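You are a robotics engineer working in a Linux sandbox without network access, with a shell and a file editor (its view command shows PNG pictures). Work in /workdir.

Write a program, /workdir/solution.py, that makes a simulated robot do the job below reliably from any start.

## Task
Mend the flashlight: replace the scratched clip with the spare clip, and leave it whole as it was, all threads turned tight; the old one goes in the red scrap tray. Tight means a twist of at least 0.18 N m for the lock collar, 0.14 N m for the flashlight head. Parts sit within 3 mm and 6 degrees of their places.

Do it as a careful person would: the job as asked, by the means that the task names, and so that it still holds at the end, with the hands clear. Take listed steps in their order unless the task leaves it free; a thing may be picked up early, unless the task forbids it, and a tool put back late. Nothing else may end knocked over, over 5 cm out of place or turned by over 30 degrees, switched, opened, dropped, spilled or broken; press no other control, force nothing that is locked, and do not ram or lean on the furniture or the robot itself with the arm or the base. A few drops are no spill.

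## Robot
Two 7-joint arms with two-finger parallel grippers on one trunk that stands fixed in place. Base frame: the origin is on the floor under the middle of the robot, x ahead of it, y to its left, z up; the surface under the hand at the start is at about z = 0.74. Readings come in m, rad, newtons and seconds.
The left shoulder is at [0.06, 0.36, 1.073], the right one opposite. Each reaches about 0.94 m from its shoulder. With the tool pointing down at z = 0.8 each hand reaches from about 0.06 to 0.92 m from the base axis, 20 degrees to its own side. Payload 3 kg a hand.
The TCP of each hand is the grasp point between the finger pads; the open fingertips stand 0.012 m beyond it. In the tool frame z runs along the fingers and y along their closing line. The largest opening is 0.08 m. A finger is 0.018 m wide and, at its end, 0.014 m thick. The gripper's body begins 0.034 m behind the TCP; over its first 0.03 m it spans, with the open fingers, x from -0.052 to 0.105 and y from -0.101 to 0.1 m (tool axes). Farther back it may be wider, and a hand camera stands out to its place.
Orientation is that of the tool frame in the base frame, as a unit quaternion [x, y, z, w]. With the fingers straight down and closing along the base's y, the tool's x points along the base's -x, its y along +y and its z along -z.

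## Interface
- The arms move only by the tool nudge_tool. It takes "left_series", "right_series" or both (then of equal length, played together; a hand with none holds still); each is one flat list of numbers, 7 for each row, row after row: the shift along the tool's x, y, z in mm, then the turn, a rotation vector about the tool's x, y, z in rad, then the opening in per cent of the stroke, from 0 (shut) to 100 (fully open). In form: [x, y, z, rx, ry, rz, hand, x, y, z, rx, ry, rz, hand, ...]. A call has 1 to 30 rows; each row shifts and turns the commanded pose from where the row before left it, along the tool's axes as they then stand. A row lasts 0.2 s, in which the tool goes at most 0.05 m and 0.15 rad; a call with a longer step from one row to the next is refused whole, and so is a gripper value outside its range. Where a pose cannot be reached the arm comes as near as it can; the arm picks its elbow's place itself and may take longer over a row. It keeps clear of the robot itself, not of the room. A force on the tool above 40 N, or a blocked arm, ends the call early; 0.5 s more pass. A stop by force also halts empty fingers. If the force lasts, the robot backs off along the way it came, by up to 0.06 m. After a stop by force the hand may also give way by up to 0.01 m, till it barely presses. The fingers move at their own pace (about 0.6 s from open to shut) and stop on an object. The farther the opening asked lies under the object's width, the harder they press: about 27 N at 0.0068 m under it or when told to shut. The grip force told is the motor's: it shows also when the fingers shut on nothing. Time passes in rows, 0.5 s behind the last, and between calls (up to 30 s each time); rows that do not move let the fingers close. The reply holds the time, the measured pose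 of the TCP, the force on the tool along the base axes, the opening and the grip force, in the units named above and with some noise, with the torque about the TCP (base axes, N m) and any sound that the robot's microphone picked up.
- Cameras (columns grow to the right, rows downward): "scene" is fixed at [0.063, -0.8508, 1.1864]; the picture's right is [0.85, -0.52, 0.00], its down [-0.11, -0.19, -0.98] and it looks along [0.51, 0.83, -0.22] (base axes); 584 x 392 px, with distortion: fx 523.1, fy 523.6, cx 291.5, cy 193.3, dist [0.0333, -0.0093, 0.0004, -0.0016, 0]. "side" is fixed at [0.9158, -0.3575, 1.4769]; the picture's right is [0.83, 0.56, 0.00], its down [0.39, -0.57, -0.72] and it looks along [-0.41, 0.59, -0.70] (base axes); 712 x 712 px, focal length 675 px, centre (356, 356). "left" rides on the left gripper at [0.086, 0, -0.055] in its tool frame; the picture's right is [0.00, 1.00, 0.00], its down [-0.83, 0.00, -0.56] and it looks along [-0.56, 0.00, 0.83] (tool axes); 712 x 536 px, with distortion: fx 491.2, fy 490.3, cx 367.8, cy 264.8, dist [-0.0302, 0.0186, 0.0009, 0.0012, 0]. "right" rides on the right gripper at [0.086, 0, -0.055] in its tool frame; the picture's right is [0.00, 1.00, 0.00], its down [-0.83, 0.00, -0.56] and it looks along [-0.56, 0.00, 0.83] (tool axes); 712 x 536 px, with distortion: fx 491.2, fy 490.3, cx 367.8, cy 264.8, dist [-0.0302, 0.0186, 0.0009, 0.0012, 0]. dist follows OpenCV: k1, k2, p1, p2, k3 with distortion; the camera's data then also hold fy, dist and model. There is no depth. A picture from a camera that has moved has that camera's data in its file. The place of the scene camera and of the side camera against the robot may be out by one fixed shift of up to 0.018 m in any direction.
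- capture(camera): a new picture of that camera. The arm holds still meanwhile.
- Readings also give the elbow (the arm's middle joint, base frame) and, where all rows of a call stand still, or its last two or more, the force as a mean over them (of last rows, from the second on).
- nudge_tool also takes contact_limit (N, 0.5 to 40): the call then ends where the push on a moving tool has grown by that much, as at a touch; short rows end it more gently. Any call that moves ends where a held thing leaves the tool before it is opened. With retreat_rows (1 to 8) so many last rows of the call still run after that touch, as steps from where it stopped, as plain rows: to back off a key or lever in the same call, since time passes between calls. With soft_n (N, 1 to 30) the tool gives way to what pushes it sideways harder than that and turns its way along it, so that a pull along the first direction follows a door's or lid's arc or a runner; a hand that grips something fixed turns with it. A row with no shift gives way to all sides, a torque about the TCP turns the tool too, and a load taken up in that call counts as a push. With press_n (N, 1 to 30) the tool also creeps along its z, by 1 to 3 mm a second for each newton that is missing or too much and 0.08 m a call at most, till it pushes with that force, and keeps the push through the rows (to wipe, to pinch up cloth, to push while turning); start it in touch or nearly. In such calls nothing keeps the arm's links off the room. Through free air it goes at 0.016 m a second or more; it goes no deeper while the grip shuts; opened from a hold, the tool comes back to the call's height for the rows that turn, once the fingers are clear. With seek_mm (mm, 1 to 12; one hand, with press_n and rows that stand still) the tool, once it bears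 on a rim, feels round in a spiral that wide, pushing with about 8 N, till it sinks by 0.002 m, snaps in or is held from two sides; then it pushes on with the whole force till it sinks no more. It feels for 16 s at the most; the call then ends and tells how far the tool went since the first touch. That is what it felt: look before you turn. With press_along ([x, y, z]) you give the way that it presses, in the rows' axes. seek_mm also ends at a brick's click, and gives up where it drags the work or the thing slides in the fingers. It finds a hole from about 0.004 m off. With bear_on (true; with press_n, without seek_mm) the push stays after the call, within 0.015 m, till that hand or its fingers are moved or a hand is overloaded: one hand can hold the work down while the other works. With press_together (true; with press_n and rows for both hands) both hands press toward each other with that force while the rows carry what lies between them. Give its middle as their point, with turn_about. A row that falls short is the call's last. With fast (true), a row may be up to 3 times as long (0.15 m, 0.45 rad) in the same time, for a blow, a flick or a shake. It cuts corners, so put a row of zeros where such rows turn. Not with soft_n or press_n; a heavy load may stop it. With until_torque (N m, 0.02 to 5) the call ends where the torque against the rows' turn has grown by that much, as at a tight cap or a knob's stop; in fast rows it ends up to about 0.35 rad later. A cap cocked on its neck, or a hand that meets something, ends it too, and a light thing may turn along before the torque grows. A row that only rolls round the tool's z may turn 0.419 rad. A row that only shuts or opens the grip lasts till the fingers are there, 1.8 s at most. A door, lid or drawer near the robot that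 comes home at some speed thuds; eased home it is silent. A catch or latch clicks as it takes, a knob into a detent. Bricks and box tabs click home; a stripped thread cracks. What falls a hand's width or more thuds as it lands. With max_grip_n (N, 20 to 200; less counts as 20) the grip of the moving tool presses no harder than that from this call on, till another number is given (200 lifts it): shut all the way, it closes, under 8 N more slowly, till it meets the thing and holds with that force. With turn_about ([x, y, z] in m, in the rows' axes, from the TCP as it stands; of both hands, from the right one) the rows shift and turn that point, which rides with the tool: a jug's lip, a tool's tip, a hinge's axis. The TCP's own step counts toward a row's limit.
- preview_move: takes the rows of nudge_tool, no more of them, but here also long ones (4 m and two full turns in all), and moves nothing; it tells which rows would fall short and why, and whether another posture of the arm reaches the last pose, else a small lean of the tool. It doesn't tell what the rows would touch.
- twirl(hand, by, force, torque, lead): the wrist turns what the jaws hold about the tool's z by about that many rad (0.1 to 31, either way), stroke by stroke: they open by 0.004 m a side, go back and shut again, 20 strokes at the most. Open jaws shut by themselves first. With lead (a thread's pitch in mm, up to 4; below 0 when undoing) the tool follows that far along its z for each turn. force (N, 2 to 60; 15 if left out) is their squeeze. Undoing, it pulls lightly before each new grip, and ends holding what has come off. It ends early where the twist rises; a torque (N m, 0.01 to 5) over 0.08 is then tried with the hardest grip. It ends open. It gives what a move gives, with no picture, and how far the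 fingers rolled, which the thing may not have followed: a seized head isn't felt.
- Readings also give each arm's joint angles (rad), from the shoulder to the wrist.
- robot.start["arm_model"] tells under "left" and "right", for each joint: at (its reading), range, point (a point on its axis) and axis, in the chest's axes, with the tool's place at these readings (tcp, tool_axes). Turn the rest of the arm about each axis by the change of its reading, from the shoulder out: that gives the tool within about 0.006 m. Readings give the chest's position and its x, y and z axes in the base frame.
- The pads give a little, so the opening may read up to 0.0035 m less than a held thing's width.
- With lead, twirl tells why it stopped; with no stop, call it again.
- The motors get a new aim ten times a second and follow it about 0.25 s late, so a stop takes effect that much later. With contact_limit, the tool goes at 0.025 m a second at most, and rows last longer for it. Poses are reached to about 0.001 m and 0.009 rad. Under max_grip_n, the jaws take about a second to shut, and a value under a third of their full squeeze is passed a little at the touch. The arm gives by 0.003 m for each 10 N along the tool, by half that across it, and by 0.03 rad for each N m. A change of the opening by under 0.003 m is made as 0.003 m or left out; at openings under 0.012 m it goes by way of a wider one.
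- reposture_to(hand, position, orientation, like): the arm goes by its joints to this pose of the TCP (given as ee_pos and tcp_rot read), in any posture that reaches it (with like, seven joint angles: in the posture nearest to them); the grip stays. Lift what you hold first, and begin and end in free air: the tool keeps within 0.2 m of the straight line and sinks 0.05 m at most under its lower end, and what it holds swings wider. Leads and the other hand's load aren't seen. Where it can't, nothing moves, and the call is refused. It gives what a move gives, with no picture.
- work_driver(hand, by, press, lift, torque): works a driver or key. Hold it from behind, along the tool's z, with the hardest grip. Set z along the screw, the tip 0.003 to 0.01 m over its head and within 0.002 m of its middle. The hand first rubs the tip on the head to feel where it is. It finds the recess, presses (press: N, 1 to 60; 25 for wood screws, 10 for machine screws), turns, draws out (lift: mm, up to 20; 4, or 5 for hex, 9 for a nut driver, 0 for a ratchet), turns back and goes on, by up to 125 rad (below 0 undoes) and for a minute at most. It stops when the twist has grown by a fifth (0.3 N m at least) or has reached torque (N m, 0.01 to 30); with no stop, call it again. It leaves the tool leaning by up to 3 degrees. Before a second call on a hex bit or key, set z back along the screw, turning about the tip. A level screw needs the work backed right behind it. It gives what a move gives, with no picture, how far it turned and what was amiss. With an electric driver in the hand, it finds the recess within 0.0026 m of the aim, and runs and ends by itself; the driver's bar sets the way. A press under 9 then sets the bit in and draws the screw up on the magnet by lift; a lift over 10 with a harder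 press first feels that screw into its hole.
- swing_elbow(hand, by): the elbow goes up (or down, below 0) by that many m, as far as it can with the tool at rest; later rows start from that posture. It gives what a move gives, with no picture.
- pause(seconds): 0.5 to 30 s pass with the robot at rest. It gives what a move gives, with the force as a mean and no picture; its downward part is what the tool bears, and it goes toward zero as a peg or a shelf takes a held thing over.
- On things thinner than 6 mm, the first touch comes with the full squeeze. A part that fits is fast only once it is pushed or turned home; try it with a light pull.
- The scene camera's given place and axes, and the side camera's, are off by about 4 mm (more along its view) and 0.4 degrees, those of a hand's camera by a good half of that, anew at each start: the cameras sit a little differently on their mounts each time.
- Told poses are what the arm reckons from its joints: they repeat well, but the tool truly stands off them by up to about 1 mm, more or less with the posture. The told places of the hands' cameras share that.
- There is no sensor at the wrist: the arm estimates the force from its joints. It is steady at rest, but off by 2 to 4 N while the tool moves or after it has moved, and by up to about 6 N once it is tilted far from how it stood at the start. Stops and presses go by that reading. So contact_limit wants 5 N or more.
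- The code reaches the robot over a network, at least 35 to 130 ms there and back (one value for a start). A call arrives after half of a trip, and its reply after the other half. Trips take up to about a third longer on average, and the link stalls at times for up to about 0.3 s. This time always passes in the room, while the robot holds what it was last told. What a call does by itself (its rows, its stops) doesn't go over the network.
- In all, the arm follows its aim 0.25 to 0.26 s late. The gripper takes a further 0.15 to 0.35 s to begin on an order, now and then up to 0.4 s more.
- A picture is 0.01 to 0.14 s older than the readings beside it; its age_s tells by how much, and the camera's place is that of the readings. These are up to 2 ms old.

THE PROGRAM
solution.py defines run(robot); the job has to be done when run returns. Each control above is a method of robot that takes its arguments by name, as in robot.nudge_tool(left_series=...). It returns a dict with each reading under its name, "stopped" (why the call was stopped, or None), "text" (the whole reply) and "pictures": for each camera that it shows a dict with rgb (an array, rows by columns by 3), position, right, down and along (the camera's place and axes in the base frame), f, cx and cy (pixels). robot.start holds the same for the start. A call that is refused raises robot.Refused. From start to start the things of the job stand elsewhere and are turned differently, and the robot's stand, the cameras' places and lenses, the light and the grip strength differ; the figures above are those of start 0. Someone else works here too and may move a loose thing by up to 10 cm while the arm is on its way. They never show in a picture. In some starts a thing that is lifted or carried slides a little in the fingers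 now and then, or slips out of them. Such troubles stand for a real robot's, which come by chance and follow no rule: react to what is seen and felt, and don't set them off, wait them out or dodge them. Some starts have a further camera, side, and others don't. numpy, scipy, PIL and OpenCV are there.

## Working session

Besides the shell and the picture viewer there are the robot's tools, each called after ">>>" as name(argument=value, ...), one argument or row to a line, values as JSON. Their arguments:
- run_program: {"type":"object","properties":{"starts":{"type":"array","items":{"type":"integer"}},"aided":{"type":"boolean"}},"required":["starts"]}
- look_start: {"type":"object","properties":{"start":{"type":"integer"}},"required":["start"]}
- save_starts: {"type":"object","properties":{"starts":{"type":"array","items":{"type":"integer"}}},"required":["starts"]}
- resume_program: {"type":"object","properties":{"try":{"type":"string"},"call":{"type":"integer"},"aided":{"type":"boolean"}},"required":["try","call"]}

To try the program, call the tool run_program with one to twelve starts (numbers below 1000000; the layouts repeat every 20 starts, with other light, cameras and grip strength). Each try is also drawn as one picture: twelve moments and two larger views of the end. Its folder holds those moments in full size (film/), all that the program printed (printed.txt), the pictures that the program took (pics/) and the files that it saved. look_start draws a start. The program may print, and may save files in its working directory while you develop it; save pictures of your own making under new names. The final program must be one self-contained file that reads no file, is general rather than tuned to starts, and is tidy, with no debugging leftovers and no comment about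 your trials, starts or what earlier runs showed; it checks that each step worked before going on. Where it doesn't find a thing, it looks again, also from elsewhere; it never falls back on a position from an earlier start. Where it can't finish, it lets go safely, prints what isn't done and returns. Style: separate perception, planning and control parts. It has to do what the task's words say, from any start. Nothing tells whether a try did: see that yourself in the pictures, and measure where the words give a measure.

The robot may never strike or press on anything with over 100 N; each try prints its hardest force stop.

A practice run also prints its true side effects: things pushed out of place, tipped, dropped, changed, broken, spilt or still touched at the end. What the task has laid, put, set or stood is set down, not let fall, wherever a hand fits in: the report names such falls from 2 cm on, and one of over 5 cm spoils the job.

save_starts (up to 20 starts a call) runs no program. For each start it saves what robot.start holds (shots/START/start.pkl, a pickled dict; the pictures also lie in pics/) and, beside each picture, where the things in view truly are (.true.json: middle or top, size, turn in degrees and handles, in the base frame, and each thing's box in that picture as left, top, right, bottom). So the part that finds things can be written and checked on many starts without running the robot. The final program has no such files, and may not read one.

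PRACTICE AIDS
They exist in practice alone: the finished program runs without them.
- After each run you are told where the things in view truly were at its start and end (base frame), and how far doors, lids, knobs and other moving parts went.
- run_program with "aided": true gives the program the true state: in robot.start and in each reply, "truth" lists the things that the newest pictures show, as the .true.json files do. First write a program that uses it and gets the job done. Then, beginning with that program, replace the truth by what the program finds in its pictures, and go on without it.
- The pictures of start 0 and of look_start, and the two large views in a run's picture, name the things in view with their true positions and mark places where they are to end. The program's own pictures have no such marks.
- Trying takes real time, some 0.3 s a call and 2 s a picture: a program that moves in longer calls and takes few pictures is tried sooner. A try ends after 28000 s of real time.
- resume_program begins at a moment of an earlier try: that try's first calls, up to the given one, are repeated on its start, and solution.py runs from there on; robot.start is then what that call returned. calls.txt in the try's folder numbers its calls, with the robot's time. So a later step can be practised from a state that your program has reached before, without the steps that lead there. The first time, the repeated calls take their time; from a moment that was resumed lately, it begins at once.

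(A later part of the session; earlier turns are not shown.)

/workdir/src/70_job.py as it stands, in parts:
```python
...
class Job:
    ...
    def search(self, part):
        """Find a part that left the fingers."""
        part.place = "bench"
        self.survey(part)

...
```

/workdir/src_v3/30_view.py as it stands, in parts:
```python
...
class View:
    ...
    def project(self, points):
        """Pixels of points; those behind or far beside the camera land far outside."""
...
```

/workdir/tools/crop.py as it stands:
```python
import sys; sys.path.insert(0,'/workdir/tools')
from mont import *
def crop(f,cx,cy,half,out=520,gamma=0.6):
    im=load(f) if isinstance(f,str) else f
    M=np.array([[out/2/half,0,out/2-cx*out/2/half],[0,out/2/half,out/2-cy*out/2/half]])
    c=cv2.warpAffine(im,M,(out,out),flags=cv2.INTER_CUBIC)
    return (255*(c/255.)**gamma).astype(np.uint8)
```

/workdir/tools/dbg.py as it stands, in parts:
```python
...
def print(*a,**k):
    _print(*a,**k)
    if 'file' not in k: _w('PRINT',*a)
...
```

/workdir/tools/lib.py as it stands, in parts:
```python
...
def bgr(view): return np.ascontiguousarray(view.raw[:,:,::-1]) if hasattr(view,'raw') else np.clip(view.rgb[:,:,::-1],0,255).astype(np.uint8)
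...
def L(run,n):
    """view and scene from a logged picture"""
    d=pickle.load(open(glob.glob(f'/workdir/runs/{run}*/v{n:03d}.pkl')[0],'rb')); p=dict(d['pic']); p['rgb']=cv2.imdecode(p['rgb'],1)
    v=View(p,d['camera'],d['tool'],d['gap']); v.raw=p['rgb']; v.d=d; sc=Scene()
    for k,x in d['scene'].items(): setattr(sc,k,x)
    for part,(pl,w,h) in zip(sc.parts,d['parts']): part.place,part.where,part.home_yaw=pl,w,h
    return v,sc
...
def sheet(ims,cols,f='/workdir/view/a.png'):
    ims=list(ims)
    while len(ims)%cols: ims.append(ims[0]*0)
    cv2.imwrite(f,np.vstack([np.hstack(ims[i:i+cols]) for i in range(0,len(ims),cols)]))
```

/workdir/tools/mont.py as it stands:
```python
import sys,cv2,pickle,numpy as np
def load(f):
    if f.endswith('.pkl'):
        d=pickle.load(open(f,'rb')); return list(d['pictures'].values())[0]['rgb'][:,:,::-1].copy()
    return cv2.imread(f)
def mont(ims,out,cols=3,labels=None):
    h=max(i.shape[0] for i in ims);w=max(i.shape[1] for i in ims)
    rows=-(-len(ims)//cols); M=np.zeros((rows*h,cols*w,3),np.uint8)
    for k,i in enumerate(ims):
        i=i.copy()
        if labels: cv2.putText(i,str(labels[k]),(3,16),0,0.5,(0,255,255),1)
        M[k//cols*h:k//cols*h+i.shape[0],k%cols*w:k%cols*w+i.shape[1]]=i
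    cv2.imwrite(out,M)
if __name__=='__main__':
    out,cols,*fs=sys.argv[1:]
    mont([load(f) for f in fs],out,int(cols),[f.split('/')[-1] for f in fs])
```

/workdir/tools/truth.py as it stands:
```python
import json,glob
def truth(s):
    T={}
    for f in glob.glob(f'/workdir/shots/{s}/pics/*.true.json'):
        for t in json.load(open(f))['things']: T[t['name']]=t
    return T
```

>>> run_program(
  starts=[21,22,23,24,25,26,27,28,29,30,31,32],
  aided=true,
)

```text
start 21: the program ran to its end; ended at 260 s after 131 calls; force stops 0; side effects: new clip is still touched; picture: runs/023_start21/film.png
truly, at the start (base frame, m): flashlight barrel middle [0.755, 0.07, 0.809], turned -90.0 degrees; spare clip middle [0.774, -0.141, 0.79], turned -107.0 degrees; grip ring middle [0.755, 0.07, 0.853], turned -90.0 degrees; lanyard ring middle [0.755, 0.065, 0.86], turned -90.0 degrees; lamp module middle [0.755, 0.07, 0.879], turned -90.0 degrees; lock collar middle [0.755, 0.07, 0.871], turned -90.0 degrees; flashlight head middle [0.755, 0.07, 0.887], turned -90.0 degrees; scratched clip middle [0.753, 0.07, 0.819], turned -90.0 degrees; red scrap tray top [0.682, -0.031, 0.744], turned 169.0 degrees; clip peg middle [0.776, -0.141, 0.781], turned -107.0 degrees; scrap tray middle [0.682, -0.031, 0.752], turned 169.0 degrees
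truly, at the end (base frame, m): flashlight barrel middle [0.755, 0.07, 0.809], turned -89.0 degrees; spare clip middle [0.753, 0.063, 0.927], turned -87.0 degrees; grip ring middle [0.712, 0.225, 0.744], turned -129.0 degrees; lanyard ring middle [0.655, 0.166, 0.743], turned 170.0 degrees; lamp module middle [0.784, 0.177, 0.756], turned -50.0 degrees; lock collar middle [0.784, 0.176, 0.748], turned -50.0 degrees; flashlight head middle [0.784, 0.176, 0.765], turned -50.0 degrees; scratched clip middle [0.709, -0.022, 0.746], turned 125.0 degrees; red scrap tray top [0.683, -0.03, 0.744], turned 169.0 degrees; scrap tray middle [0.683, -0.03, 0.752], turned 169.0 degrees; leaflet middle [0.984, -0.014, 0.873], turned -97.0 degrees; clip peg middle [0.776, -0.141, 0.781], turned -107.0 degrees
Trying again: the right arm fell short of its aim.
Stopped: the right arm fell short of its aim. Not done: fit the spare clip; put back the grip ring; put back the lanyard ring; put back the top; screw the top tight; look the work over.

start 22: the program ran to its end; ended at 446 s after 264 calls; force stops 0; side effects: none; picture: runs/023_start22/film.png
truly, at the start (base frame, m): flashlight barrel middle [0.755, 0.17, 0.809], turned -90.0 degrees; spare clip middle [0.803, 0.076, 0.79], turned -104.0 degrees; grip ring middle [0.755, 0.17, 0.853], turned -90.0 degrees; lanyard ring middle [0.755, 0.165, 0.86], turned -90.0 degrees; lamp module middle [0.755, 0.17, 0.879], turned -90.0 degrees; lock collar middle [0.755, 0.17, 0.871], turned -90.0 degrees; flashlight head middle [0.755, 0.17, 0.887], turned -90.0 degrees; scratched clip middle [0.753, 0.17, 0.819], turned -90.0 degrees; red scrap tray top [0.66, 0.02, 0.744], turned -90.0 degrees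; scrap tray middle [0.66, 0.02, 0.752], turned -90.0 degrees; clip peg middle [0.805, 0.075, 0.781], turned -104.0 degrees
truly, at the end (base frame, m): flashlight barrel middle [0.755, 0.17, 0.809], turned -91.0 degrees; spare clip middle [0.754, 0.17, 0.819], turned -90.0 degrees; grip ring middle [0.755, 0.169, 0.853], turned -85.0 degrees; lanyard ring middle [0.755, 0.165, 0.86], turned -89.0 degrees; lamp module middle [0.755, 0.17, 0.879], turned 26.0 degrees; lock collar middle [0.755, 0.17, 0.871], turned 26.0 degrees; flashlight head middle [0.755, 0.17, 0.887], turned 26.0 degrees; scratched clip middle [0.668, 0.021, 0.746], turned 90.0 degrees; red scrap tray top [0.661, 0.02, 0.744], turned -90.0 degrees; clip peg middle [0.805, 0.075, 0.781], turned -104.0 degrees; scrap tray middle [0.661, 0.02, 0.752], turned -90.0 degrees
The flashlight is mended.

start 23: the program ran to its end; ended at 460 s after 264 calls; force stops 0; side effects: none; picture: runs/023_start23/film.png
truly, at the start (base frame, m): flashlight barrel middle [0.755, 0.07, 0.809], turned -90.0 degrees; spare clip middle [0.773, -0.165, 0.79], turned -66.0 degrees; grip ring middle [0.755, 0.07, 0.853], turned -90.0 degrees; lanyard ring middle [0.755, 0.065, 0.86], turned -90.0 degrees; lamp module middle [0.755, 0.07, 0.879], turned -90.0 degrees; lock collar middle [0.755, 0.07, 0.871], turned -90.0 degrees; flashlight head middle [0.755, 0.07, 0.887], turned -90.0 degrees; scratched clip middle [0.753, 0.07, 0.819], turned -90.0 degrees; red scrap tray top [0.66, -0.08, 0.744], turned -90.0 degrees; clip peg middle [0.775, -0.165, 0.781], turned -66.0 degrees; scrap tray middle [0.66, -0.08, 0.752], turned -90.0 degrees
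truly, at the end (base frame, m): flashlight barrel middle [0.755, 0.07, 0.809], turned -91.0 degrees; spare clip middle [0.753, 0.069, 0.819], turned -90.0 degrees; grip ring middle [0.755, 0.07, 0.853], turned -88.0 degrees; lanyard ring middle [0.755, 0.065, 0.86], turned -91.0 degrees; lamp module middle [0.755, 0.07, 0.879], turned 31.0 degrees; lock collar middle [0.755, 0.07, 0.871], turned 32.0 degrees; flashlight head middle [0.755, 0.07, 0.887], turned 32.0 degrees; scratched clip middle [0.668, -0.082, 0.746], turned 90.0 degrees; red scrap tray top [0.66, -0.08, 0.744], turned -90.0 degrees; scrap tray middle [0.66, -0.08, 0.752], turned -90.0 degrees; clip peg middle [0.775, -0.165, 0.781], turned -66.0 degrees; leaflet middle [0.98, -0.057, 0.873], turned -94.0 degrees
The flashlight is mended.

start 24: the program ran to its end; ended at 433 s after 259 calls; force stops 0; side effects: none; picture: runs/023_start24/film.png
truly, at the start (base frame, m): flashlight barrel middle [0.755, -0.03, 0.809], turned -90.0 degrees; spare clip middle [0.819, -0.199, 0.79], turned -83.0 degrees; grip ring middle [0.755, -0.03, 0.853], turned -90.0 degrees; lanyard ring middle [0.755, -0.035, 0.86], turned -90.0 degrees; lamp module middle [0.755, -0.03, 0.879], turned -90.0 degrees; lock collar middle [0.755, -0.03, 0.871], turned -90.0 degrees; flashlight head middle [0.755, -0.03, 0.887], turned -90.0 degrees; scratched clip middle [0.753, -0.03, 0.819], turned -90.0 degrees; red scrap tray top [0.655, -0.017, 0.744], turned -20.0 degrees; scrap tray middle [0.655, -0.017, 0.752], turned -20.0 degrees; clip peg middle [0.82, -0.199, 0.781], turned -83.0 degrees; short ruler middle [0.857, -0.585, 0.826], turned -90.0 degrees
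truly, at the end (base frame, m): flashlight barrel middle [0.755, -0.03, 0.809], turned -91.0 degrees; spare clip middle [0.754, -0.03, 0.819], turned -90.0 degrees; grip ring middle [0.755, -0.031, 0.853], turned -90.0 degrees; lanyard ring middle [0.755, -0.035, 0.86], turned -92.0 degrees; lamp module middle [0.755, -0.03, 0.879], turned -147.0 degrees; lock collar middle [0.755, -0.03, 0.871], turned -149.0 degrees; flashlight head middle [0.755, -0.03, 0.887], turned -149.0 degrees; scratched clip middle [0.669, -0.031, 0.746], turned 70.0 degrees; red scrap tray top [0.655, -0.017, 0.744], turned -20.0 degrees; scrap tray middle [0.655, -0.017, 0.752], turned -20.0 degrees; clip peg middle [0.82, -0.199, 0.781], turned -83.0 degrees; leaflet middle [1.008, -0.039, 0.873], turned -85.0 degrees
The flashlight is mended.

start 25: the program ran to its end; ended at 505 s after 293 calls; force stops 0; side effects: none; picture: runs/023_start25/film.png
truly, at the start (base frame, m): flashlight barrel middle [0.755, 0.02, 0.809], turned -90.0 degrees; spare clip middle [0.805, -0.084, 0.79], turned -65.0 degrees; grip ring middle [0.755, 0.02, 0.853], turned -90.0 degrees; lanyard ring middle [0.755, 0.015, 0.86], turned -90.0 degrees; lamp module middle [0.755, 0.02, 0.879], turned -90.0 degrees; lock collar middle [0.755, 0.02, 0.871], turned -90.0 degrees; flashlight head middle [0.755, 0.02, 0.887], turned -90.0 degrees; scratched clip middle [0.753, 0.02, 0.819], turned -90.0 degrees; red scrap tray top [0.677, -0.073, 0.744], turned 78.0 degrees; scrap tray middle [0.677, -0.073, 0.752], turned 78.0 degrees; clip peg middle [0.807, -0.083, 0.781], turned -65.0 degrees
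truly, at the end (base frame, m): flashlight barrel middle [0.755, 0.02, 0.809], turned -91.0 degrees; spare clip middle [0.754, 0.02, 0.819], turned -89.0 degrees; grip ring middle [0.755, 0.02, 0.853], turned -90.0 degrees; lanyard ring middle [0.755, 0.016, 0.86], turned -90.0 degrees; lamp module middle [0.755, 0.019, 0.879], turned 31.0 degrees; lock collar middle [0.755, 0.02, 0.871], turned 32.0 degrees; flashlight head middle [0.755, 0.02, 0.887], turned 31.0 degrees; scratched clip middle [0.685, -0.073, 0.746], turned 92.0 degrees; red scrap tray top [0.677, -0.073, 0.744], turned 78.0 degrees; scrap tray middle [0.677, -0.073, 0.752], turned 78.0 degrees; clip peg middle [0.807, -0.083, 0.781], turned -65.0 degrees
The flashlight is mended.

start 26: the program ran to its end; ended at 469 s after 268 calls; force stops 0; side effects: none; picture: runs/023_start26/film.png
truly, at the start (base frame, m): flashlight barrel middle [0.605, 0.02, 0.809], turned -90.0 degrees; spare clip middle [0.548, -0.113, 0.79], turned -67.0 degrees; grip ring middle [0.605, 0.02, 0.853], turned -90.0 degrees; lanyard ring middle [0.605, 0.015, 0.86], turned -90.0 degrees; lamp module middle [0.605, 0.02, 0.879], turned -90.0 degrees; lock collar middle [0.605, 0.02, 0.871], turned -90.0 degrees; flashlight head middle [0.605, 0.02, 0.887], turned -90.0 degrees; scratched clip middle [0.603, 0.02, 0.819], turned -90.0 degrees; red scrap tray top [0.691, -0.005, 0.744], turned 100.0 degrees; clip peg middle [0.55, -0.112, 0.781], turned -67.0 degrees; scrap tray middle [0.691, -0.005, 0.752], turned 100.0 degrees; plinth middle [0.73, -0.375, 0.754], turned -97.0 degrees
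truly, at the end (base frame, m): flashlight barrel middle [0.605, 0.02, 0.809], turned -91.0 degrees; spare clip middle [0.604, 0.02, 0.819], turned -89.0 degrees; grip ring middle [0.605, 0.02, 0.853], turned -87.0 degrees; lanyard ring middle [0.605, 0.015, 0.86], turned -95.0 degrees; lamp module middle [0.605, 0.02, 0.879], turned 121.0 degrees; lock collar middle [0.605, 0.02, 0.871], turned 123.0 degrees; flashlight head middle [0.605, 0.02, 0.887], turned 123.0 degrees; scratched clip middle [0.661, -0.014, 0.763], turned 21.0 degrees; red scrap tray top [0.69, -0.005, 0.744], turned 99.0 degrees; clip peg middle [0.55, -0.112, 0.781], turned -67.0 degrees; scrap tray middle [0.69, -0.005, 0.752], turned 99.0 degrees; short ruler middle [0.707, -0.535, 0.826], turned -90.0 degrees; leaflet middle [0.862, -0.027, 0.873], turned -89.0 degrees
The flashlight is mended.

start 27: the program ran to its end; ended at 477 s after 284 calls; force stops 0; side effects: none; picture: runs/023_start27/film.png
truly, at the start (base frame, m): flashlight barrel middle [0.755, 0.12, 0.809], turned -90.0 degrees; spare clip middle [0.798, -0.049, 0.79], turned -82.0 degrees; grip ring middle [0.755, 0.12, 0.853], turned -90.0 degrees; lanyard ring middle [0.755, 0.115, 0.86], turned -90.0 degrees; lamp module middle [0.755, 0.12, 0.879], turned -90.0 degrees; lock collar middle [0.755, 0.12, 0.871], turned -90.0 degrees; flashlight head middle [0.755, 0.12, 0.887], turned -90.0 degrees; scratched clip middle [0.753, 0.12, 0.819], turned -90.0 degrees; red scrap tray top [0.66, -0.03, 0.744], turned -90.0 degrees; scrap tray middle [0.66, -0.03, 0.752], turned -90.0 degrees; clip peg middle [0.8, -0.049, 0.781], turned -82.0 degrees
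truly, at the end (base frame, m): flashlight barrel middle [0.755, 0.12, 0.809], turned -91.0 degrees; spare clip middle [0.753, 0.12, 0.819], turned -89.0 degrees; grip ring middle [0.755, 0.119, 0.853], turned -89.0 degrees; lanyard ring middle [0.755, 0.114, 0.86], turned -89.0 degrees; lamp module middle [0.755, 0.12, 0.879], turned 27.0 degrees; lock collar middle [0.755, 0.12, 0.871], turned 30.0 degrees; flashlight head middle [0.755, 0.12, 0.887], turned 30.0 degrees; scratched clip middle [0.668, -0.029, 0.746], turned 90.0 degrees; red scrap tray top [0.661, -0.03, 0.744], turned -90.0 degrees; scrap tray middle [0.661, -0.03, 0.752], turned -90.0 degrees; clip peg middle [0.8, -0.049, 0.781], turned -82.0 degrees
Trying again: the spare clip met something above its place.
Trying again: the spare clip met something above its place.
The flashlight is mended.

start 28: the program ran to its end; ended at 142 s after 89 calls; force stops 0; side effects: none; picture: runs/023_start28/film.png
truly, at the start (base frame, m): flashlight barrel middle [0.755, 0.02, 0.809], turned -90.0 degrees; spare clip middle [0.796, -0.178, 0.79], turned -120.0 degrees; grip ring middle [0.755, 0.02, 0.853], turned -90.0 degrees; lanyard ring middle [0.755, 0.015, 0.86], turned -90.0 degrees; lamp module middle [0.755, 0.02, 0.879], turned -90.0 degrees; lock collar middle [0.755, 0.02, 0.871], turned -90.0 degrees; flashlight head middle [0.755, 0.02, 0.887], turned -90.0 degrees; scratched clip middle [0.753, 0.02, 0.819], turned -90.0 degrees; red scrap tray top [0.66, -0.13, 0.744], turned -90.0 degrees; scrap tray middle [0.66, -0.13, 0.752], turned -90.0 degrees; clip peg middle [0.798, -0.179, 0.781], turned -120.0 degrees; plinth middle [0.88, -0.375, 0.754], turned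 -97.0 degrees; short ruler middle [0.857, -0.535, 0.826], turned -90.0 degrees; plinth middle [0.865, -0.445, 0.754], turned -86.0 degrees
truly, at the end (base frame, m): flashlight barrel middle [0.755, 0.02, 0.809], turned -89.0 degrees; spare clip middle [0.796, -0.178, 0.79], turned -120.0 degrees; grip ring middle [0.755, 0.02, 0.853], turned -89.0 degrees; lanyard ring middle [0.755, 0.015, 0.86], turned -89.0 degrees; lamp module middle [0.69, 0.205, 0.758], turned 124.0 degrees; lock collar middle [0.682, 0.2, 0.759], turned 124.0 degrees; flashlight head middle [0.696, 0.209, 0.759], turned 124.0 degrees; scratched clip middle [0.753, 0.02, 0.819], turned -89.0 degrees; red scrap tray top [0.66, -0.13, 0.744], turned -90.0 degrees; scrap tray middle [0.66, -0.13, 0.752], turned -90.0 degrees; clip peg middle [0.798, -0.179, 0.781], turned -120.0 degrees
Trying again: the left arm was stopped: stopped in row 10 (left hand): the held thing left the tool; the commanded pose is now the measured one.
Trying again: something is not to be seen on the bench.
Trying again: no hand can take the lanyard ring to the bench.
Trying again: no hand can take the lanyard ring to the bench.
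Trying again: no hand can take the lanyard ring to the bench.
Trying again: no hand can take the lanyard ring to the bench.
Trying again: no hand can take the lanyard ring to the bench.
Trying again: no hand can take the lanyard ring to the bench.
Stopped: the lanyard ring could not be put on the bench. Not done: take off the lanyard ring; take off the grip ring; lay the scratched clip in the tray; fit the spare clip; put back the grip ring; put back the lanyard ring; put back the top; screw the top tight; look the work over.

start 29: the program ran to its end; ended at 449 s after 248 calls; force stops 0; side effects: none; picture: runs/023_start29/film.png
truly, at the start (base frame, m): flashlight barrel middle [0.755, 0.17, 0.809], turned -90.0 degrees; spare clip middle [0.836, 0.057, 0.79], turned -127.0 degrees; grip ring middle [0.755, 0.17, 0.853], turned -90.0 degrees; lanyard ring middle [0.755, 0.165, 0.86], turned -90.0 degrees; lamp module middle [0.755, 0.17, 0.879], turned -90.0 degrees; lock collar middle [0.755, 0.17, 0.871], turned -90.0 degrees; flashlight head middle [0.755, 0.17, 0.887], turned -90.0 degrees; scratched clip middle [0.753, 0.17, 0.819], turned -90.0 degrees; red scrap tray top [0.66, 0.02, 0.744], turned -90.0 degrees; scrap tray middle [0.66, 0.02, 0.752], turned -90.0 degrees
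truly, at the end (base frame, m): flashlight barrel middle [0.755, 0.17, 0.809], turned -91.0 degrees; spare clip middle [0.753, 0.17, 0.819], turned -90.0 degrees; grip ring middle [0.756, 0.17, 0.853], turned -89.0 degrees; lanyard ring middle [0.755, 0.165, 0.86], turned -89.0 degrees; lamp module middle [0.755, 0.17, 0.879], turned 22.0 degrees; lock collar middle [0.755, 0.17, 0.871], turned 22.0 degrees; flashlight head middle [0.755, 0.17, 0.887], turned 22.0 degrees; scratched clip middle [0.667, 0.021, 0.746], turned 90.0 degrees; red scrap tray top [0.66, 0.02, 0.744], turned -90.0 degrees; scrap tray middle [0.66, 0.02, 0.752], turned -90.0 degrees; clip peg middle [0.838, 0.056, 0.781], turned -127.0 degrees
The flashlight is mended.

start 30: the program ran to its end; ended at 536 s after 345 calls; force stops 0; side effects: none; picture: runs/023_start30/film.png
truly, at the start (base frame, m): flashlight barrel middle [0.755, 0.07, 0.809], turned -90.0 degrees; spare clip middle [0.81, -0.082, 0.79], turned -103.0 degrees; grip ring middle [0.755, 0.07, 0.853], turned -90.0 degrees; lanyard ring middle [0.755, 0.065, 0.86], turned -90.0 degrees; lamp module middle [0.755, 0.07, 0.879], turned -90.0 degrees; lock collar middle [0.755, 0.07, 0.871], turned -90.0 degrees; flashlight head middle [0.755, 0.07, 0.887], turned -90.0 degrees; scratched clip middle [0.753, 0.07, 0.819], turned -90.0 degrees; red scrap tray top [0.66, -0.08, 0.744], turned -90.0 degrees; scrap tray middle [0.66, -0.08, 0.752], turned -90.0 degrees; clip peg middle [0.812, -0.082, 0.781], turned -103.0 degrees; short ruler middle [0.857, -0.485, 0.826], turned -90.0 degrees; plinth middle [0.88, -0.325, 0.754], turned -97.0 degrees; plinth middle [0.865, -0.395, 0.754],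 turned -86.0 degrees
truly, at the end (base frame, m): flashlight barrel middle [0.755, 0.07, 0.809], turned -90.0 degrees; spare clip middle [0.754, 0.07, 0.819], turned -88.0 degrees; grip ring middle [0.755, 0.07, 0.853], turned -88.0 degrees; lanyard ring middle [0.756, 0.065, 0.86], turned -89.0 degrees; lamp module middle [0.755, 0.07, 0.879], turned 33.0 degrees; lock collar middle [0.755, 0.07, 0.871], turned 33.0 degrees; flashlight head middle [0.755, 0.07, 0.887], turned 33.0 degrees; scratched clip middle [0.668, -0.083, 0.746], turned 89.0 degrees; red scrap tray top [0.661, -0.08, 0.744], turned -90.0 degrees; scrap tray middle [0.661, -0.08, 0.752], turned -90.0 degrees; clip peg middle [0.812, -0.082, 0.781], turned -103.0 degrees; leaflet middle [0.988, -0.004, 0.873], turned -84.0 degrees
The flashlight is mended.

start 31: the program ran to its end; ended at 452 s after 250 calls; force stops 0; side effects: none; picture: runs/023_start31/film.png
truly, at the start (base frame, m): flashlight barrel middle [0.705, 0.12, 0.809], turned -90.0 degrees; spare clip middle [0.787, -0.03, 0.79], turned -89.0 degrees; grip ring middle [0.705, 0.12, 0.853], turned -90.0 degrees; lanyard ring middle [0.705, 0.115, 0.86], turned -90.0 degrees; lamp module middle [0.705, 0.12, 0.879], turned -90.0 degrees; lock collar middle [0.705, 0.12, 0.871], turned -90.0 degrees; flashlight head middle [0.705, 0.12, 0.887], turned -90.0 degrees; scratched clip middle [0.703, 0.12, 0.819], turned -90.0 degrees; red scrap tray top [0.598, 0.119, 0.744], turned -151.0 degrees; clip peg middle [0.789, -0.03, 0.781], turned -89.0 degrees; plinth middle [0.83, -0.275, 0.754], turned -97.0 degrees; plinth middle [0.815, -0.345, 0.754], turned -86.0 degrees; leaflet middle [0.939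, 0.097, 0.873], turned -91.0 degrees; scrap tray middle [0.598, 0.119, 0.752], turned -151.0 degrees; short ruler middle [0.807, -0.435, 0.826], turned -90.0 degrees; plinth middle [0.915, -0.275, 0.754], turned -88.0 degrees
truly, at the end (base frame, m): flashlight barrel middle [0.705, 0.12, 0.809], turned -91.0 degrees; spare clip middle [0.703, 0.119, 0.819], turned -90.0 degrees; grip ring middle [0.705, 0.119, 0.853], turned -90.0 degrees; lanyard ring middle [0.705, 0.114, 0.86], turned -90.0 degrees; lamp module middle [0.705, 0.12, 0.879], turned 36.0 degrees; lock collar middle [0.705, 0.12, 0.871], turned 36.0 degrees; flashlight head middle [0.705, 0.12, 0.887], turned 36.0 degrees; scratched clip middle [0.618, 0.126, 0.76], turned -3.0 degrees; red scrap tray top [0.599, 0.119, 0.744], turned -151.0 degrees; scrap tray middle [0.599, 0.119, 0.752], turned -151.0 degrees; clip peg middle [0.789, -0.03, 0.781], turned -89.0 degrees; leaflet middle [0.939, 0.097, 0.873], turned -91.0 degrees
The flashlight is mended.

start 32: the program ran to its end; ended at 461 s after 260 calls; force stops 0; side effects: none; picture: runs/023_start32/film.png
truly, at the start (base frame, m): flashlight barrel middle [0.655, 0.02, 0.809], turned -90.0 degrees; spare clip middle [0.72, -0.044, 0.79], turned -99.0 degrees; grip ring middle [0.655, 0.02, 0.853], turned -90.0 degrees; lanyard ring middle [0.655, 0.015, 0.86], turned -90.0 degrees; lamp module middle [0.655, 0.02, 0.879], turned -90.0 degrees; lock collar middle [0.655, 0.02, 0.871], turned -90.0 degrees; flashlight head middle [0.655, 0.02, 0.887], turned -90.0 degrees; scratched clip middle [0.653, 0.02, 0.819], turned -90.0 degrees; red scrap tray top [0.611, -0.13, 0.744], turned -8.0 degrees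; scrap tray middle [0.611, -0.13, 0.752], turned -8.0 degrees; clip peg middle [0.722, -0.044, 0.781], turned -99.0 degrees
truly, at the end (base frame, m): flashlight barrel middle [0.655, 0.02, 0.809], turned -91.0 degrees; spare clip middle [0.653, 0.02, 0.819], turned -91.0 degrees; grip ring middle [0.655, 0.02, 0.853], turned -90.0 degrees; lanyard ring middle [0.655, 0.015, 0.86], turned -91.0 degrees; lamp module middle [0.655, 0.02, 0.879], turned 27.0 degrees; lock collar middle [0.655, 0.02, 0.871], turned 30.0 degrees; flashlight head middle [0.655, 0.02, 0.887], turned 30.0 degrees; scratched clip middle [0.634, -0.123, 0.746], turned 139.0 degrees; red scrap tray top [0.611, -0.13, 0.744], turned -8.0 degrees; clip peg middle [0.722, -0.044, 0.781], turned -99.0 degrees; scrap tray middle [0.611, -0.13, 0.752], turned -8.0 degrees
The flashlight is mended.
```

```bash
cd /workdir; tail -22 runs/023_start21/log.txt | cut -c1-210; echo; grep -n -B8 -A12 -m1 "PRINT" runs/023_start28/log.txt | cut -c1-200
```

```text
      look v029 #118 look_down_on<look_round<calibrate<use<take 
#119 t237 r travel<look_down_on<look_round<calibrate<use<take [749.2 65.7 906.6] y169.9 l10.3 gap80.1 G0 Fz 0.6 Tz 0.04  
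      look v030 #120 look_down_on<look_round<calibrate<use<take 
      calibrate (array([-0.2,  2.3, -1.1]), array([-2.1,  2.4,  1.7]), 0.95)
#121 t244 r travel<look_down_on<inspect<take [776.3 -141.6 874.5] y-21.0 l0.3 gap80.1 G0 Fz -0.8 Tz 0.18  
      look v031 #122 look_down_on<inspect<take 
      measure_leg (True, '[775.3 -140.9 816.0] y-16.3 t0.0')
      find_part ('spare clip', '[775.3 -140.9 816.0] y-16.3 t0.0')
      measure_leg (True, '[775.3 -140.9 816.0] y-16.3 t0.0')
#123 t247 r travel<close_on<take [775.0 -140.1 869.5] y-16.3 l17.8 gap48.0 G0 Fz -1.4 Tz 0.13  
#124 t249 r lower<close_on<take [775.2 -140.6 827.5] y-16.3 l17.7 gap48.0 G0 Fz 0.6 Tz -0.01  
#125 t250 r close_on<take [775.1 -140.9 824.7] y-16.4 l18.2 gap48.0 G0 Fz 0.1 Tz -0.05  
#126 t252 r set_fingers<close_on<take [775.1 -141.0 824.8] y-16.4 l18.2 gap33.9 G40 Fz 0.1 Tz -0.06  
#127 t254 r lift<take [775.0 -141.0 843.1] y-16.4 l18.2 gap33.9 G40 Fz -1.5 Tz 0.02  
#128 t257 r travel<put_on_flashlight [755.4 44.5 946.8] y1.9 l18.1 gap33.7 G40 Fz -1.6 Tz -0.06  
      look v032 #129 check_load<put_on_flashlight spare clip [0.762, 0.044, 0.908] y-87.0 t17
      fit_grasp spare clip sup 0.99 change mm [ 1.8 -0.1  4.4] deg [  0.4 -17.5  -1. ] -> [755.2 44.3 933.3] y2.9 t17.5
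      measure_axis (True, array([755. ,  69.8]))
#130 t259 r put_on_flashlight [758.5 64.2 949.2] y1.7 l4.4 gap33.7 G40 Fz 0.7 Tz 0.06  
PRINT Trying again: the right arm fell short of its aim.
#131 t260 r lift<back_off [756.3 63.3 966.5] y1.7 l4.4 gap33.7 G40 Fz -1.7 Tz -0.05  
PRINT Stopped: the right arm fell short of its aim. Not done: fit the spare clip; put back the grip ring; put back the lanyard ring; put back the top; screw the top tight; look the work over.

51-#43 t83 l set_fingers<regrip<unscrew<take [755.4 19.5 899.6] y-163.6 l0.3 gap38.6 G38 Fz 1.8 Tz 0.03  
52-#44 t85 l roll<unscrew<take [755.2 20.0 899.7] y16.4 l0.4 gap38.6 G38 Fz 1.0 Tz 0.0  
53-      look v008 #45 comes_off<unscrew<take 
54-#46 t87 l lift<comes_off<unscrew<take [755.4 19.5 907.9] y16.3 l0.4 gap38.6 G38 Fz -1.3 Tz 0.0  
55-      look v009 #47 comes_off<unscrew<take 
56-      comes_off ('top', True)
57-#48 t88 l lift<unscrew<take [755.3 19.7 919.6] y16.3 l0.4 gap38.6 G38 Fz -1.9 Tz -0.03  
58-#49 t90 l travel<put_on_bench [754.7 74.7 924.0] y-42.6 l0.3 gap14.5 G0 Fz 0.0 Tz -0.03 STOP the held thing left the tool; the commanded pose is now the  ['heard: thud']
59:PRINT Trying again: the left arm was stopped: stopped in row 10 (left hand): the held thing left the tool; the commanded pose is now the measured one.
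60-#50 t92 l set_fingers<back_off [755.0 75.1 924.2] y-42.6 l0.3 gap55.9 G0 Fz 0.3 Tz 0.0  
61-#51 t94 l lift<back_off [754.7 75.2 984.2] y-42.6 l0.3 gap55.9 G0 Fz -0.8 Tz 0.06  
62-#52 t97 l travel<look_down_on<overviews<survey<search [645.5 1.6 1114.2] y-0.2 l11.4 gap55.9 G0 Fz -0.2 Tz 0.03  
63-      look v010 #53 look_down_on<overviews<survey<search 
64-      find_part ('top', False)
65-      measure_leg (True, '[797.2 -179.1 816.0] y-29.4 t0.0')
66-      find_part ('spare clip', '[797.2 -179.1 816.0] y-29.4 t0.0')
67-      find_tray [660.0 -131.1 740.0] y90.0 t0.0
68-#54 t100 l travel<look_down_on<overviews<survey<search [617.2 -122.9 1103.9] y-0.7 l9.5 gap55.9 G0 Fz -0.1 Tz 0.16  
69-      look v011 #55 look_down_on<overviews<survey<search 
70-      find_part ('top', False)
71-      measure_leg (True, '[796.5 -179.2 816.0] y-30.1 t0.0')
```

```bash
cd /workdir; grep -n -B24 -A22 -m1 "PRINT" runs/023_start27/log.txt | cut -c1-215; grep -h "fit_grasp" runs/023*/log.txt | awk '{print}' | cut -c1-130 | python3 -c "
import sys,re
for l in sys.stdin:
    m=re.search(r'sup (\S+) change mm \[(.*?)\] deg \[(.*?)\]',l); s=float(m[1]); a=[abs(float(x)) for x in m[2].split()]; b=[abs(float(x)) for x in m[3].split()]
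    if s<.7 or max(a)>1.5 or max(b)>3: print(l.strip())
"
```

```text
158-      find_part ('spare clip', '[798.5 -47.7 816.0] y0.9 t0.0')
159-      find_tray [659.8 -29.4 740.0] y89.9 t0.0
160-      plan_pick ('spare clip', 'left', '[0.0 0.0 9.0] y-15.0 l25.0')
161-#113 t219 l travel<look_down_on<inspect<take [786.1 -40.1 872.8] y0.1 l15.9 gap47.8 G0 Fz 1.6 Tz -0.05  
162-      look v027 #114 look_down_on<inspect<take 
163-      measure_leg (True, '[798.9 -48.7 816.0] y8.3 t0.0')
164-      find_part ('spare clip', '[798.9 -48.7 816.0] y8.3 t0.0')
165-      measure_leg (True, '[798.9 -48.7 816.0] y8.3 t0.0')
166-#115 t222 l travel<close_on<take [798.6 -49.1 869.9] y-6.8 l25.2 gap47.8 G0 Fz 0.7 Tz -0.06  
167-#116 t224 l lower<close_on<take [799.0 -48.9 828.6] y-6.8 l25.2 gap47.8 G0 Fz 1.6 Tz 0.17  
168-#117 t225 l close_on<take [798.3 -48.2 824.6] y-6.7 l24.8 gap47.8 G0 Fz 1.7 Tz 0.1  
169-#118 t226 l set_fingers<close_on<take [798.3 -48.2 824.6] y-6.7 l24.8 gap32.6 G41 Fz 1.7 Tz 0.11  
170-#119 t228 l lift<take [798.7 -48.7 844.2] y-6.7 l24.8 gap32.6 G41 Fz 1.0 Tz -0.17  
171-#120 t232 l travel<put_on_flashlight [758.8 144.5 945.1] y-12.9 l24.9 gap32.6 G40 Fz 3.0 Tz -0.05  
172-      look v028 #121 check_load<put_on_flashlight spare clip [0.758, 0.144, 0.911] y-87.0 t0
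173-      fit_grasp spare clip sup 0.89 change mm [-0.3 -0.3  1.6] deg [-0.5 -0.5 -0.5] -> [760.3 143.9 935.2] y2.7 t0.7
174-      measure_axis (True, array([754.4, 120.1]))
175-#122 t234 l put_on_flashlight [753.6 120.5 911.9] y-14.0 l24.5 gap32.6 G41 Fz 1.7 Tz -0.02  
176-#123 t236 l lower<put_on_flashlight [753.5 120.4 891.7] y-14.2 l24.6 gap32.6 G41 Fz 2.0 Tz -0.06  
177-      look v029 #124 check_load<put_on_flashlight spare clip [0.753, 0.12, 0.857] y-88.0 t0
178-      fit_grasp spare clip sup 0.87 change mm [-0.2 -0.   0.2] deg [-0.1 -0.  -0.1] -> [755.1 119.6 881.7] y1.6 t0.3
179-#125 t238 l put_on_flashlight [753.1 120.7 886.7] y-14.2 l23.8 gap32.6 G41 Fz 1.8 Tz -0.12  
180-#126 t239 l put_on_flashlight [751.9 121.7 884.7] y-14.0 l24.5 gap32.6 G41 Fz 1.3 Tz -0.11  
181-#127 t240 l lower<land<put_on_flashlight [752.4 121.2 881.9] y-14.0 l24.5 gap32.6 G41 Fz 3.5 Tz -0.16 STOP the force on the tool changed by as much as was asked; the c 
182:PRINT Trying again: the spare clip met something above its place.
183-#128 t242 l lift<back_off [752.1 121.2 942.0] y-14.0 l24.5 gap32.6 G41 Fz -0.3 Tz -0.09  
184-#129 t245 l travel<look_down_on<overviews<survey<back_off [664.5 90.0 1114.9] y0.0 l14.5 gap32.6 G41 Fz -0.3 Tz -0.02  
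185-      look v030 #130 look_down_on<overviews<survey<back_off spare clip [0.642, 0.089, 1.088] y-77.0 t38
186-      find_part ('top', '[809.3 215.7 740.0] y-140.0 t0.0')
187-      find_part ('lanyard ring', '[675.5 198.9 740.0] y-100.8 t0.0')
188-      find_part ('grip ring', '[712.4 276.5 740.0] y0.1 t0.0')
189-      find_tray [659.6 -29.5 740.0] y90.0 t0.0
190-#131 t249 l travel<put_on_flashlight [759.2 145.6 947.7] y-14.1 l24.3 gap32.6 G41 Fz 1.1 Tz 0.07  
191-      look v031 #132 check_load<put_on_flashlight spare clip [0.759, 0.145, 0.913] y-88.0 t0
192-      fit_grasp spare clip sup 0.87 change mm [-0.1 -0.   0.1] deg [-0.2 -0.7  0. ] -> [761.0 144.8 937.7] y1.7 t0.9
193-      measure_axis (True, array([754.4, 119.9]))
194-#133 t252 l put_on_flashlight [752.7 121.0 911.2] y-14.0 l23.6 gap32.6 G41 Fz 1.7 Tz -0.05  
195-#134 t254 l lower<put_on_flashlight [752.5 121.0 890.6] y-14.0 l23.7 gap32.6 G41 Fz 1.7 Tz 0.0  
196-      look v032 #135 check_load<put_on_flashlight spare clip [0.752, 0.121, 0.856] y-88.0 t1
197-      fit_grasp spare clip sup 0.87 change mm [-0.1  0.   0.1] deg [-0.   0.  -0.2] -> [754.2 120.2 880.5] y1.9 t0.1
198-#136 t255 l put_on_flashlight [753.6 120.4 887.5] y-14.0 l23.7 gap32.6 G41 Fz 1.3 Tz 0.1  
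199-#137 t256 l put_on_flashlight [752.5 121.4 884.6] y-14.5 l23.6 gap32.6 G41 Fz 1.0 Tz 0.17  
200-#138 t258 l lower<land<put_on_flashlight [752.5 121.5 881.4] y-14.7 l23.6 gap32.6 G40 Fz 2.8 Tz -0.05 STOP the force on the tool changed by as much as was asked; the c 
201-PRINT Trying again: the spare clip met something above its place.
202-#139 t260 l lift<back_off [752.5 121.6 941.6] y-14.5 l23.6 gap32.6 G41 Fz 0.6 Tz -0.17  
203-#140 t263 l travel<look_down_on<overviews<survey<back_off [665.0 89.3 1115.6] y0.0 l14.5 gap32.6 G41 Fz 0.6 Tz 0.15  
204-      look v033 #141 look_down_on<overviews<survey<back_off spare clip [0.643, 0.089, 1.088] y-77.0 t37
fit_grasp spare clip sup 0.99 change mm [ 1.8 -0.1  4.4] deg [  0.4 -17.5  -1. ] -> [755.2 44.3 933.3] y2.9 t17.5
fit_grasp scratched clip sup 0.67 change mm [0.1 0.1 0.4] deg [ 0.  -0.2  1. ] -> [712.7 -10.1 868.7] y-21.5 t35.6
fit_grasp spare clip sup 0.89 change mm [-0.3 -0.3  1.6] deg [-0.5 -0.5 -0.5] -> [760.3 143.9 935.2] y2.7 t0.7
fit_grasp scratched clip sup 0.69 change mm [-0.6  0.1  0.5] deg [-0.3 -0.4 -1.7] -> [580.0 118.0 868.6] y-148.9 t35.6
fit_grasp spare clip sup 0.68 change mm [0.  0.  0.4] deg [ 0.2 -0.6  0.4] -> [662.6 43.1 936.4] y1.9 t0.5
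```

```bash
cd /workdir; grep -n "measure_seated\|measure_headings" runs/023_start26/log.txt | cut -c1-150; grep -B3 -A12 "plan_pick ('scratched" runs/023_start26/log.txt | cut -c1-170 | tail -13;  grep -A5 "check_load<put_in_tray" runs/023_start26/log.txt runs/023_start31/log.txt -h | cut -c1-190; ls runs/023_start26 runs/023_start26/film | grep -v "^v0"; cd tools; cat > t20.py <<'E'
from lib import *
ims=[]
for name in ('023_start26','023_start31','023_start22','023_start32'):
    n=max(int(f[-7:-4]) for f in glob.glob(f'/workdir/runs/{name}/v*.pkl'))
    v,sc=L(name,n); t=v.d['truth']['scratched clip']; print(t); c=v.project(np.array([t['centre']]))[0]
    ims.append(crop(bgr(v),c[0],c[1],110,400))
sheet(ims,4)
E
python3 t20.py
```

```text
16:      measure_headings (True, array([0.5, 0.9]))
76:      measure_seated ('lanyard ring', '[605.8 20.3 857.0] y0.9 t0.0')
104:      measure_seated ('grip ring', '[605.3 20.3 849.0] y-0.2 t0.0')
203:      measure_seated ('spare clip', '[605.0 20.6 845.0] y2.7 t0.0')
238:      measure_seated ('grip ring', '[605.6 20.0 849.0] y1.4 t0.0')
269:      measure_seated ('lanyard ring', '[605.6 19.9 857.0] y2.0 t0.0')
      plan_pick ('scratched clip', 'right', '[0.0 0.0 7.1] y15.0 l20.0')
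#94 t181 l travel<stand_aside<use<take [400.1 420.3 1118.4] y0.1 l0.1 gap55.8 G0 Fz 0.3 Tz 0.08  
#95 t188 r travel<look_down_on<look_round<calibrate<use<take [605.4 20.5 941.5] y-33.8 l0.3 gap80.0 G0 Fz 0.5 Tz 0.04  
#96 t189 r travel<look_down_on<look_round<calibrate<use<take [605.1 20.5 941.9] y-33.8 l0.1 gap80.0 G0 Fz 0.4 Tz 0.04  
      look v022 #97 look_down_on<look_round<calibrate<use<take 
#98 t193 r travel<look_down_on<look_round<calibrate<use<take [605.8 20.0 905.2] y34.8 l0.3 gap80.0 G0 Fz 2.0 Tz 0.06  
      look v023 #99 look_down_on<look_round<calibrate<use<take 
#100 t196 r travel<look_down_on<look_round<calibrate<use<take [604.9 20.4 941.3] y103.6 l0.5 gap80.0 G0 Fz -0.6 Tz -0.11  
      look v024 #101 look_down_on<look_round<calibrate<use<take 
#102 t200 r travel<look_down_on<look_round<calibrate<use<take [606.5 19.7 906.4] y172.3 l0.3 gap80.0 G0 Fz 0.9 Tz 0.03  
      look v025 #103 look_down_on<look_round<calibrate<use<take 
      calibrate (array([0.4, 0.8, 0.9]), array([-2. , -0.3, -0.4]), 0.96)
#104 t206 r travel<look_down_on<inspect<take [604.1 19.7 926.1] y16.1 l0.3 gap80.0 G0 Fz -1.4 Tz -0.1  
      look v029 #115 check_load<put_in_tray scratched clip [0.697, -0.004, 0.849] y-112.0 t36
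      fit_grasp scratched clip sup 0.67 change mm [0.1 0.1 0.4] deg [ 0.  -0.2  1. ] -> [712.7 -10.1 868.7] y-21.5 t35.6
      find_tray [690.8 -5.0 740.0] y99.6 t0.0
#116 t224 r travel<put_in_tray [716.6 -10.9 835.6] y-7.0 l17.9 gap32.6 G44 Fz -1.7 Tz 0.19  
#117 t227 r lower<land<put_in_tray [717.5 -11.6 782.3] y-7.1 l18.0 gap32.6 G45 Fz 2.6 Tz 0.35  
#118 t228 r set_fingers<land<put_in_tray [716.6 -11.0 781.0] y-7.0 l17.6 gap46.6 G0 Fz -0.2 Tz 0.33  
--
      look v025 #105 check_load<put_in_tray scratched clip [0.595, 0.127, 0.85] y121.0 t36
      fit_grasp scratched clip sup 0.69 change mm [-0.6  0.1  0.5] deg [-0.3 -0.4 -1.7] -> [580.0 118.0 868.6] y-148.9 t35.6
      find_tray [598.2 118.7 740.0] y28.5 t0.0
#106 t206 l travel<put_in_tray [577.0 115.6 834.8] y-165.5 l17.7 gap32.5 G34 Fz -0.2 Tz -0.01  
#107 t210 l lower<land<put_in_tray [577.0 115.7 781.6] y-165.5 l17.9 gap32.5 G33 Fz 2.1 Tz 0.02  
#108 t211 l set_fingers<land<put_in_tray [576.8 115.7 780.3] y-165.6 l17.9 gap46.5 G0 Fz -0.6 Tz -0.02  
runs/023_start26:
calls.txt
film
film.png
log.txt
pics
printed.txt
solution.py

runs/023_start26/film:
00_0s.png
01_26s.png
02_50s.png
03_77s.png
04_99s.png
05_126s.png
06_158s.png
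07_206s.png
08_256s.png
09_322s.png
10_398s.png
11_469s.png
{'name': 'scratched clip', 'centre': [0.661, -0.014, 0.763], 'size': [0.035, 0.037, 0.06], 'yaw': 21.0, 'tilt': 90, 'foot_top_z': [0.743, 0.782]}
{'name': 'scratched clip', 'centre': [0.618, 0.126, 0.76], 'size': [0.035, 0.037, 0.06], 'yaw': -3.0, 'tilt': 90, 'foot_top_z': [0.735, 0.786]}
{'name': 'scratched clip', 'centre': [0.668, 0.021, 0.746], 'size': [0.035, 0.037, 0.06], 'yaw': 90.0, 'tilt': 57, 'foot_top_z': [0.714, 0.778]}
{'name': 'scratched clip', 'centre': [0.634, -0.123, 0.746], 'size': [0.035, 0.037, 0.06], 'yaw': 139.0, 'tilt': 57, 'foot_top_z': [0.714, 0.778]}
```

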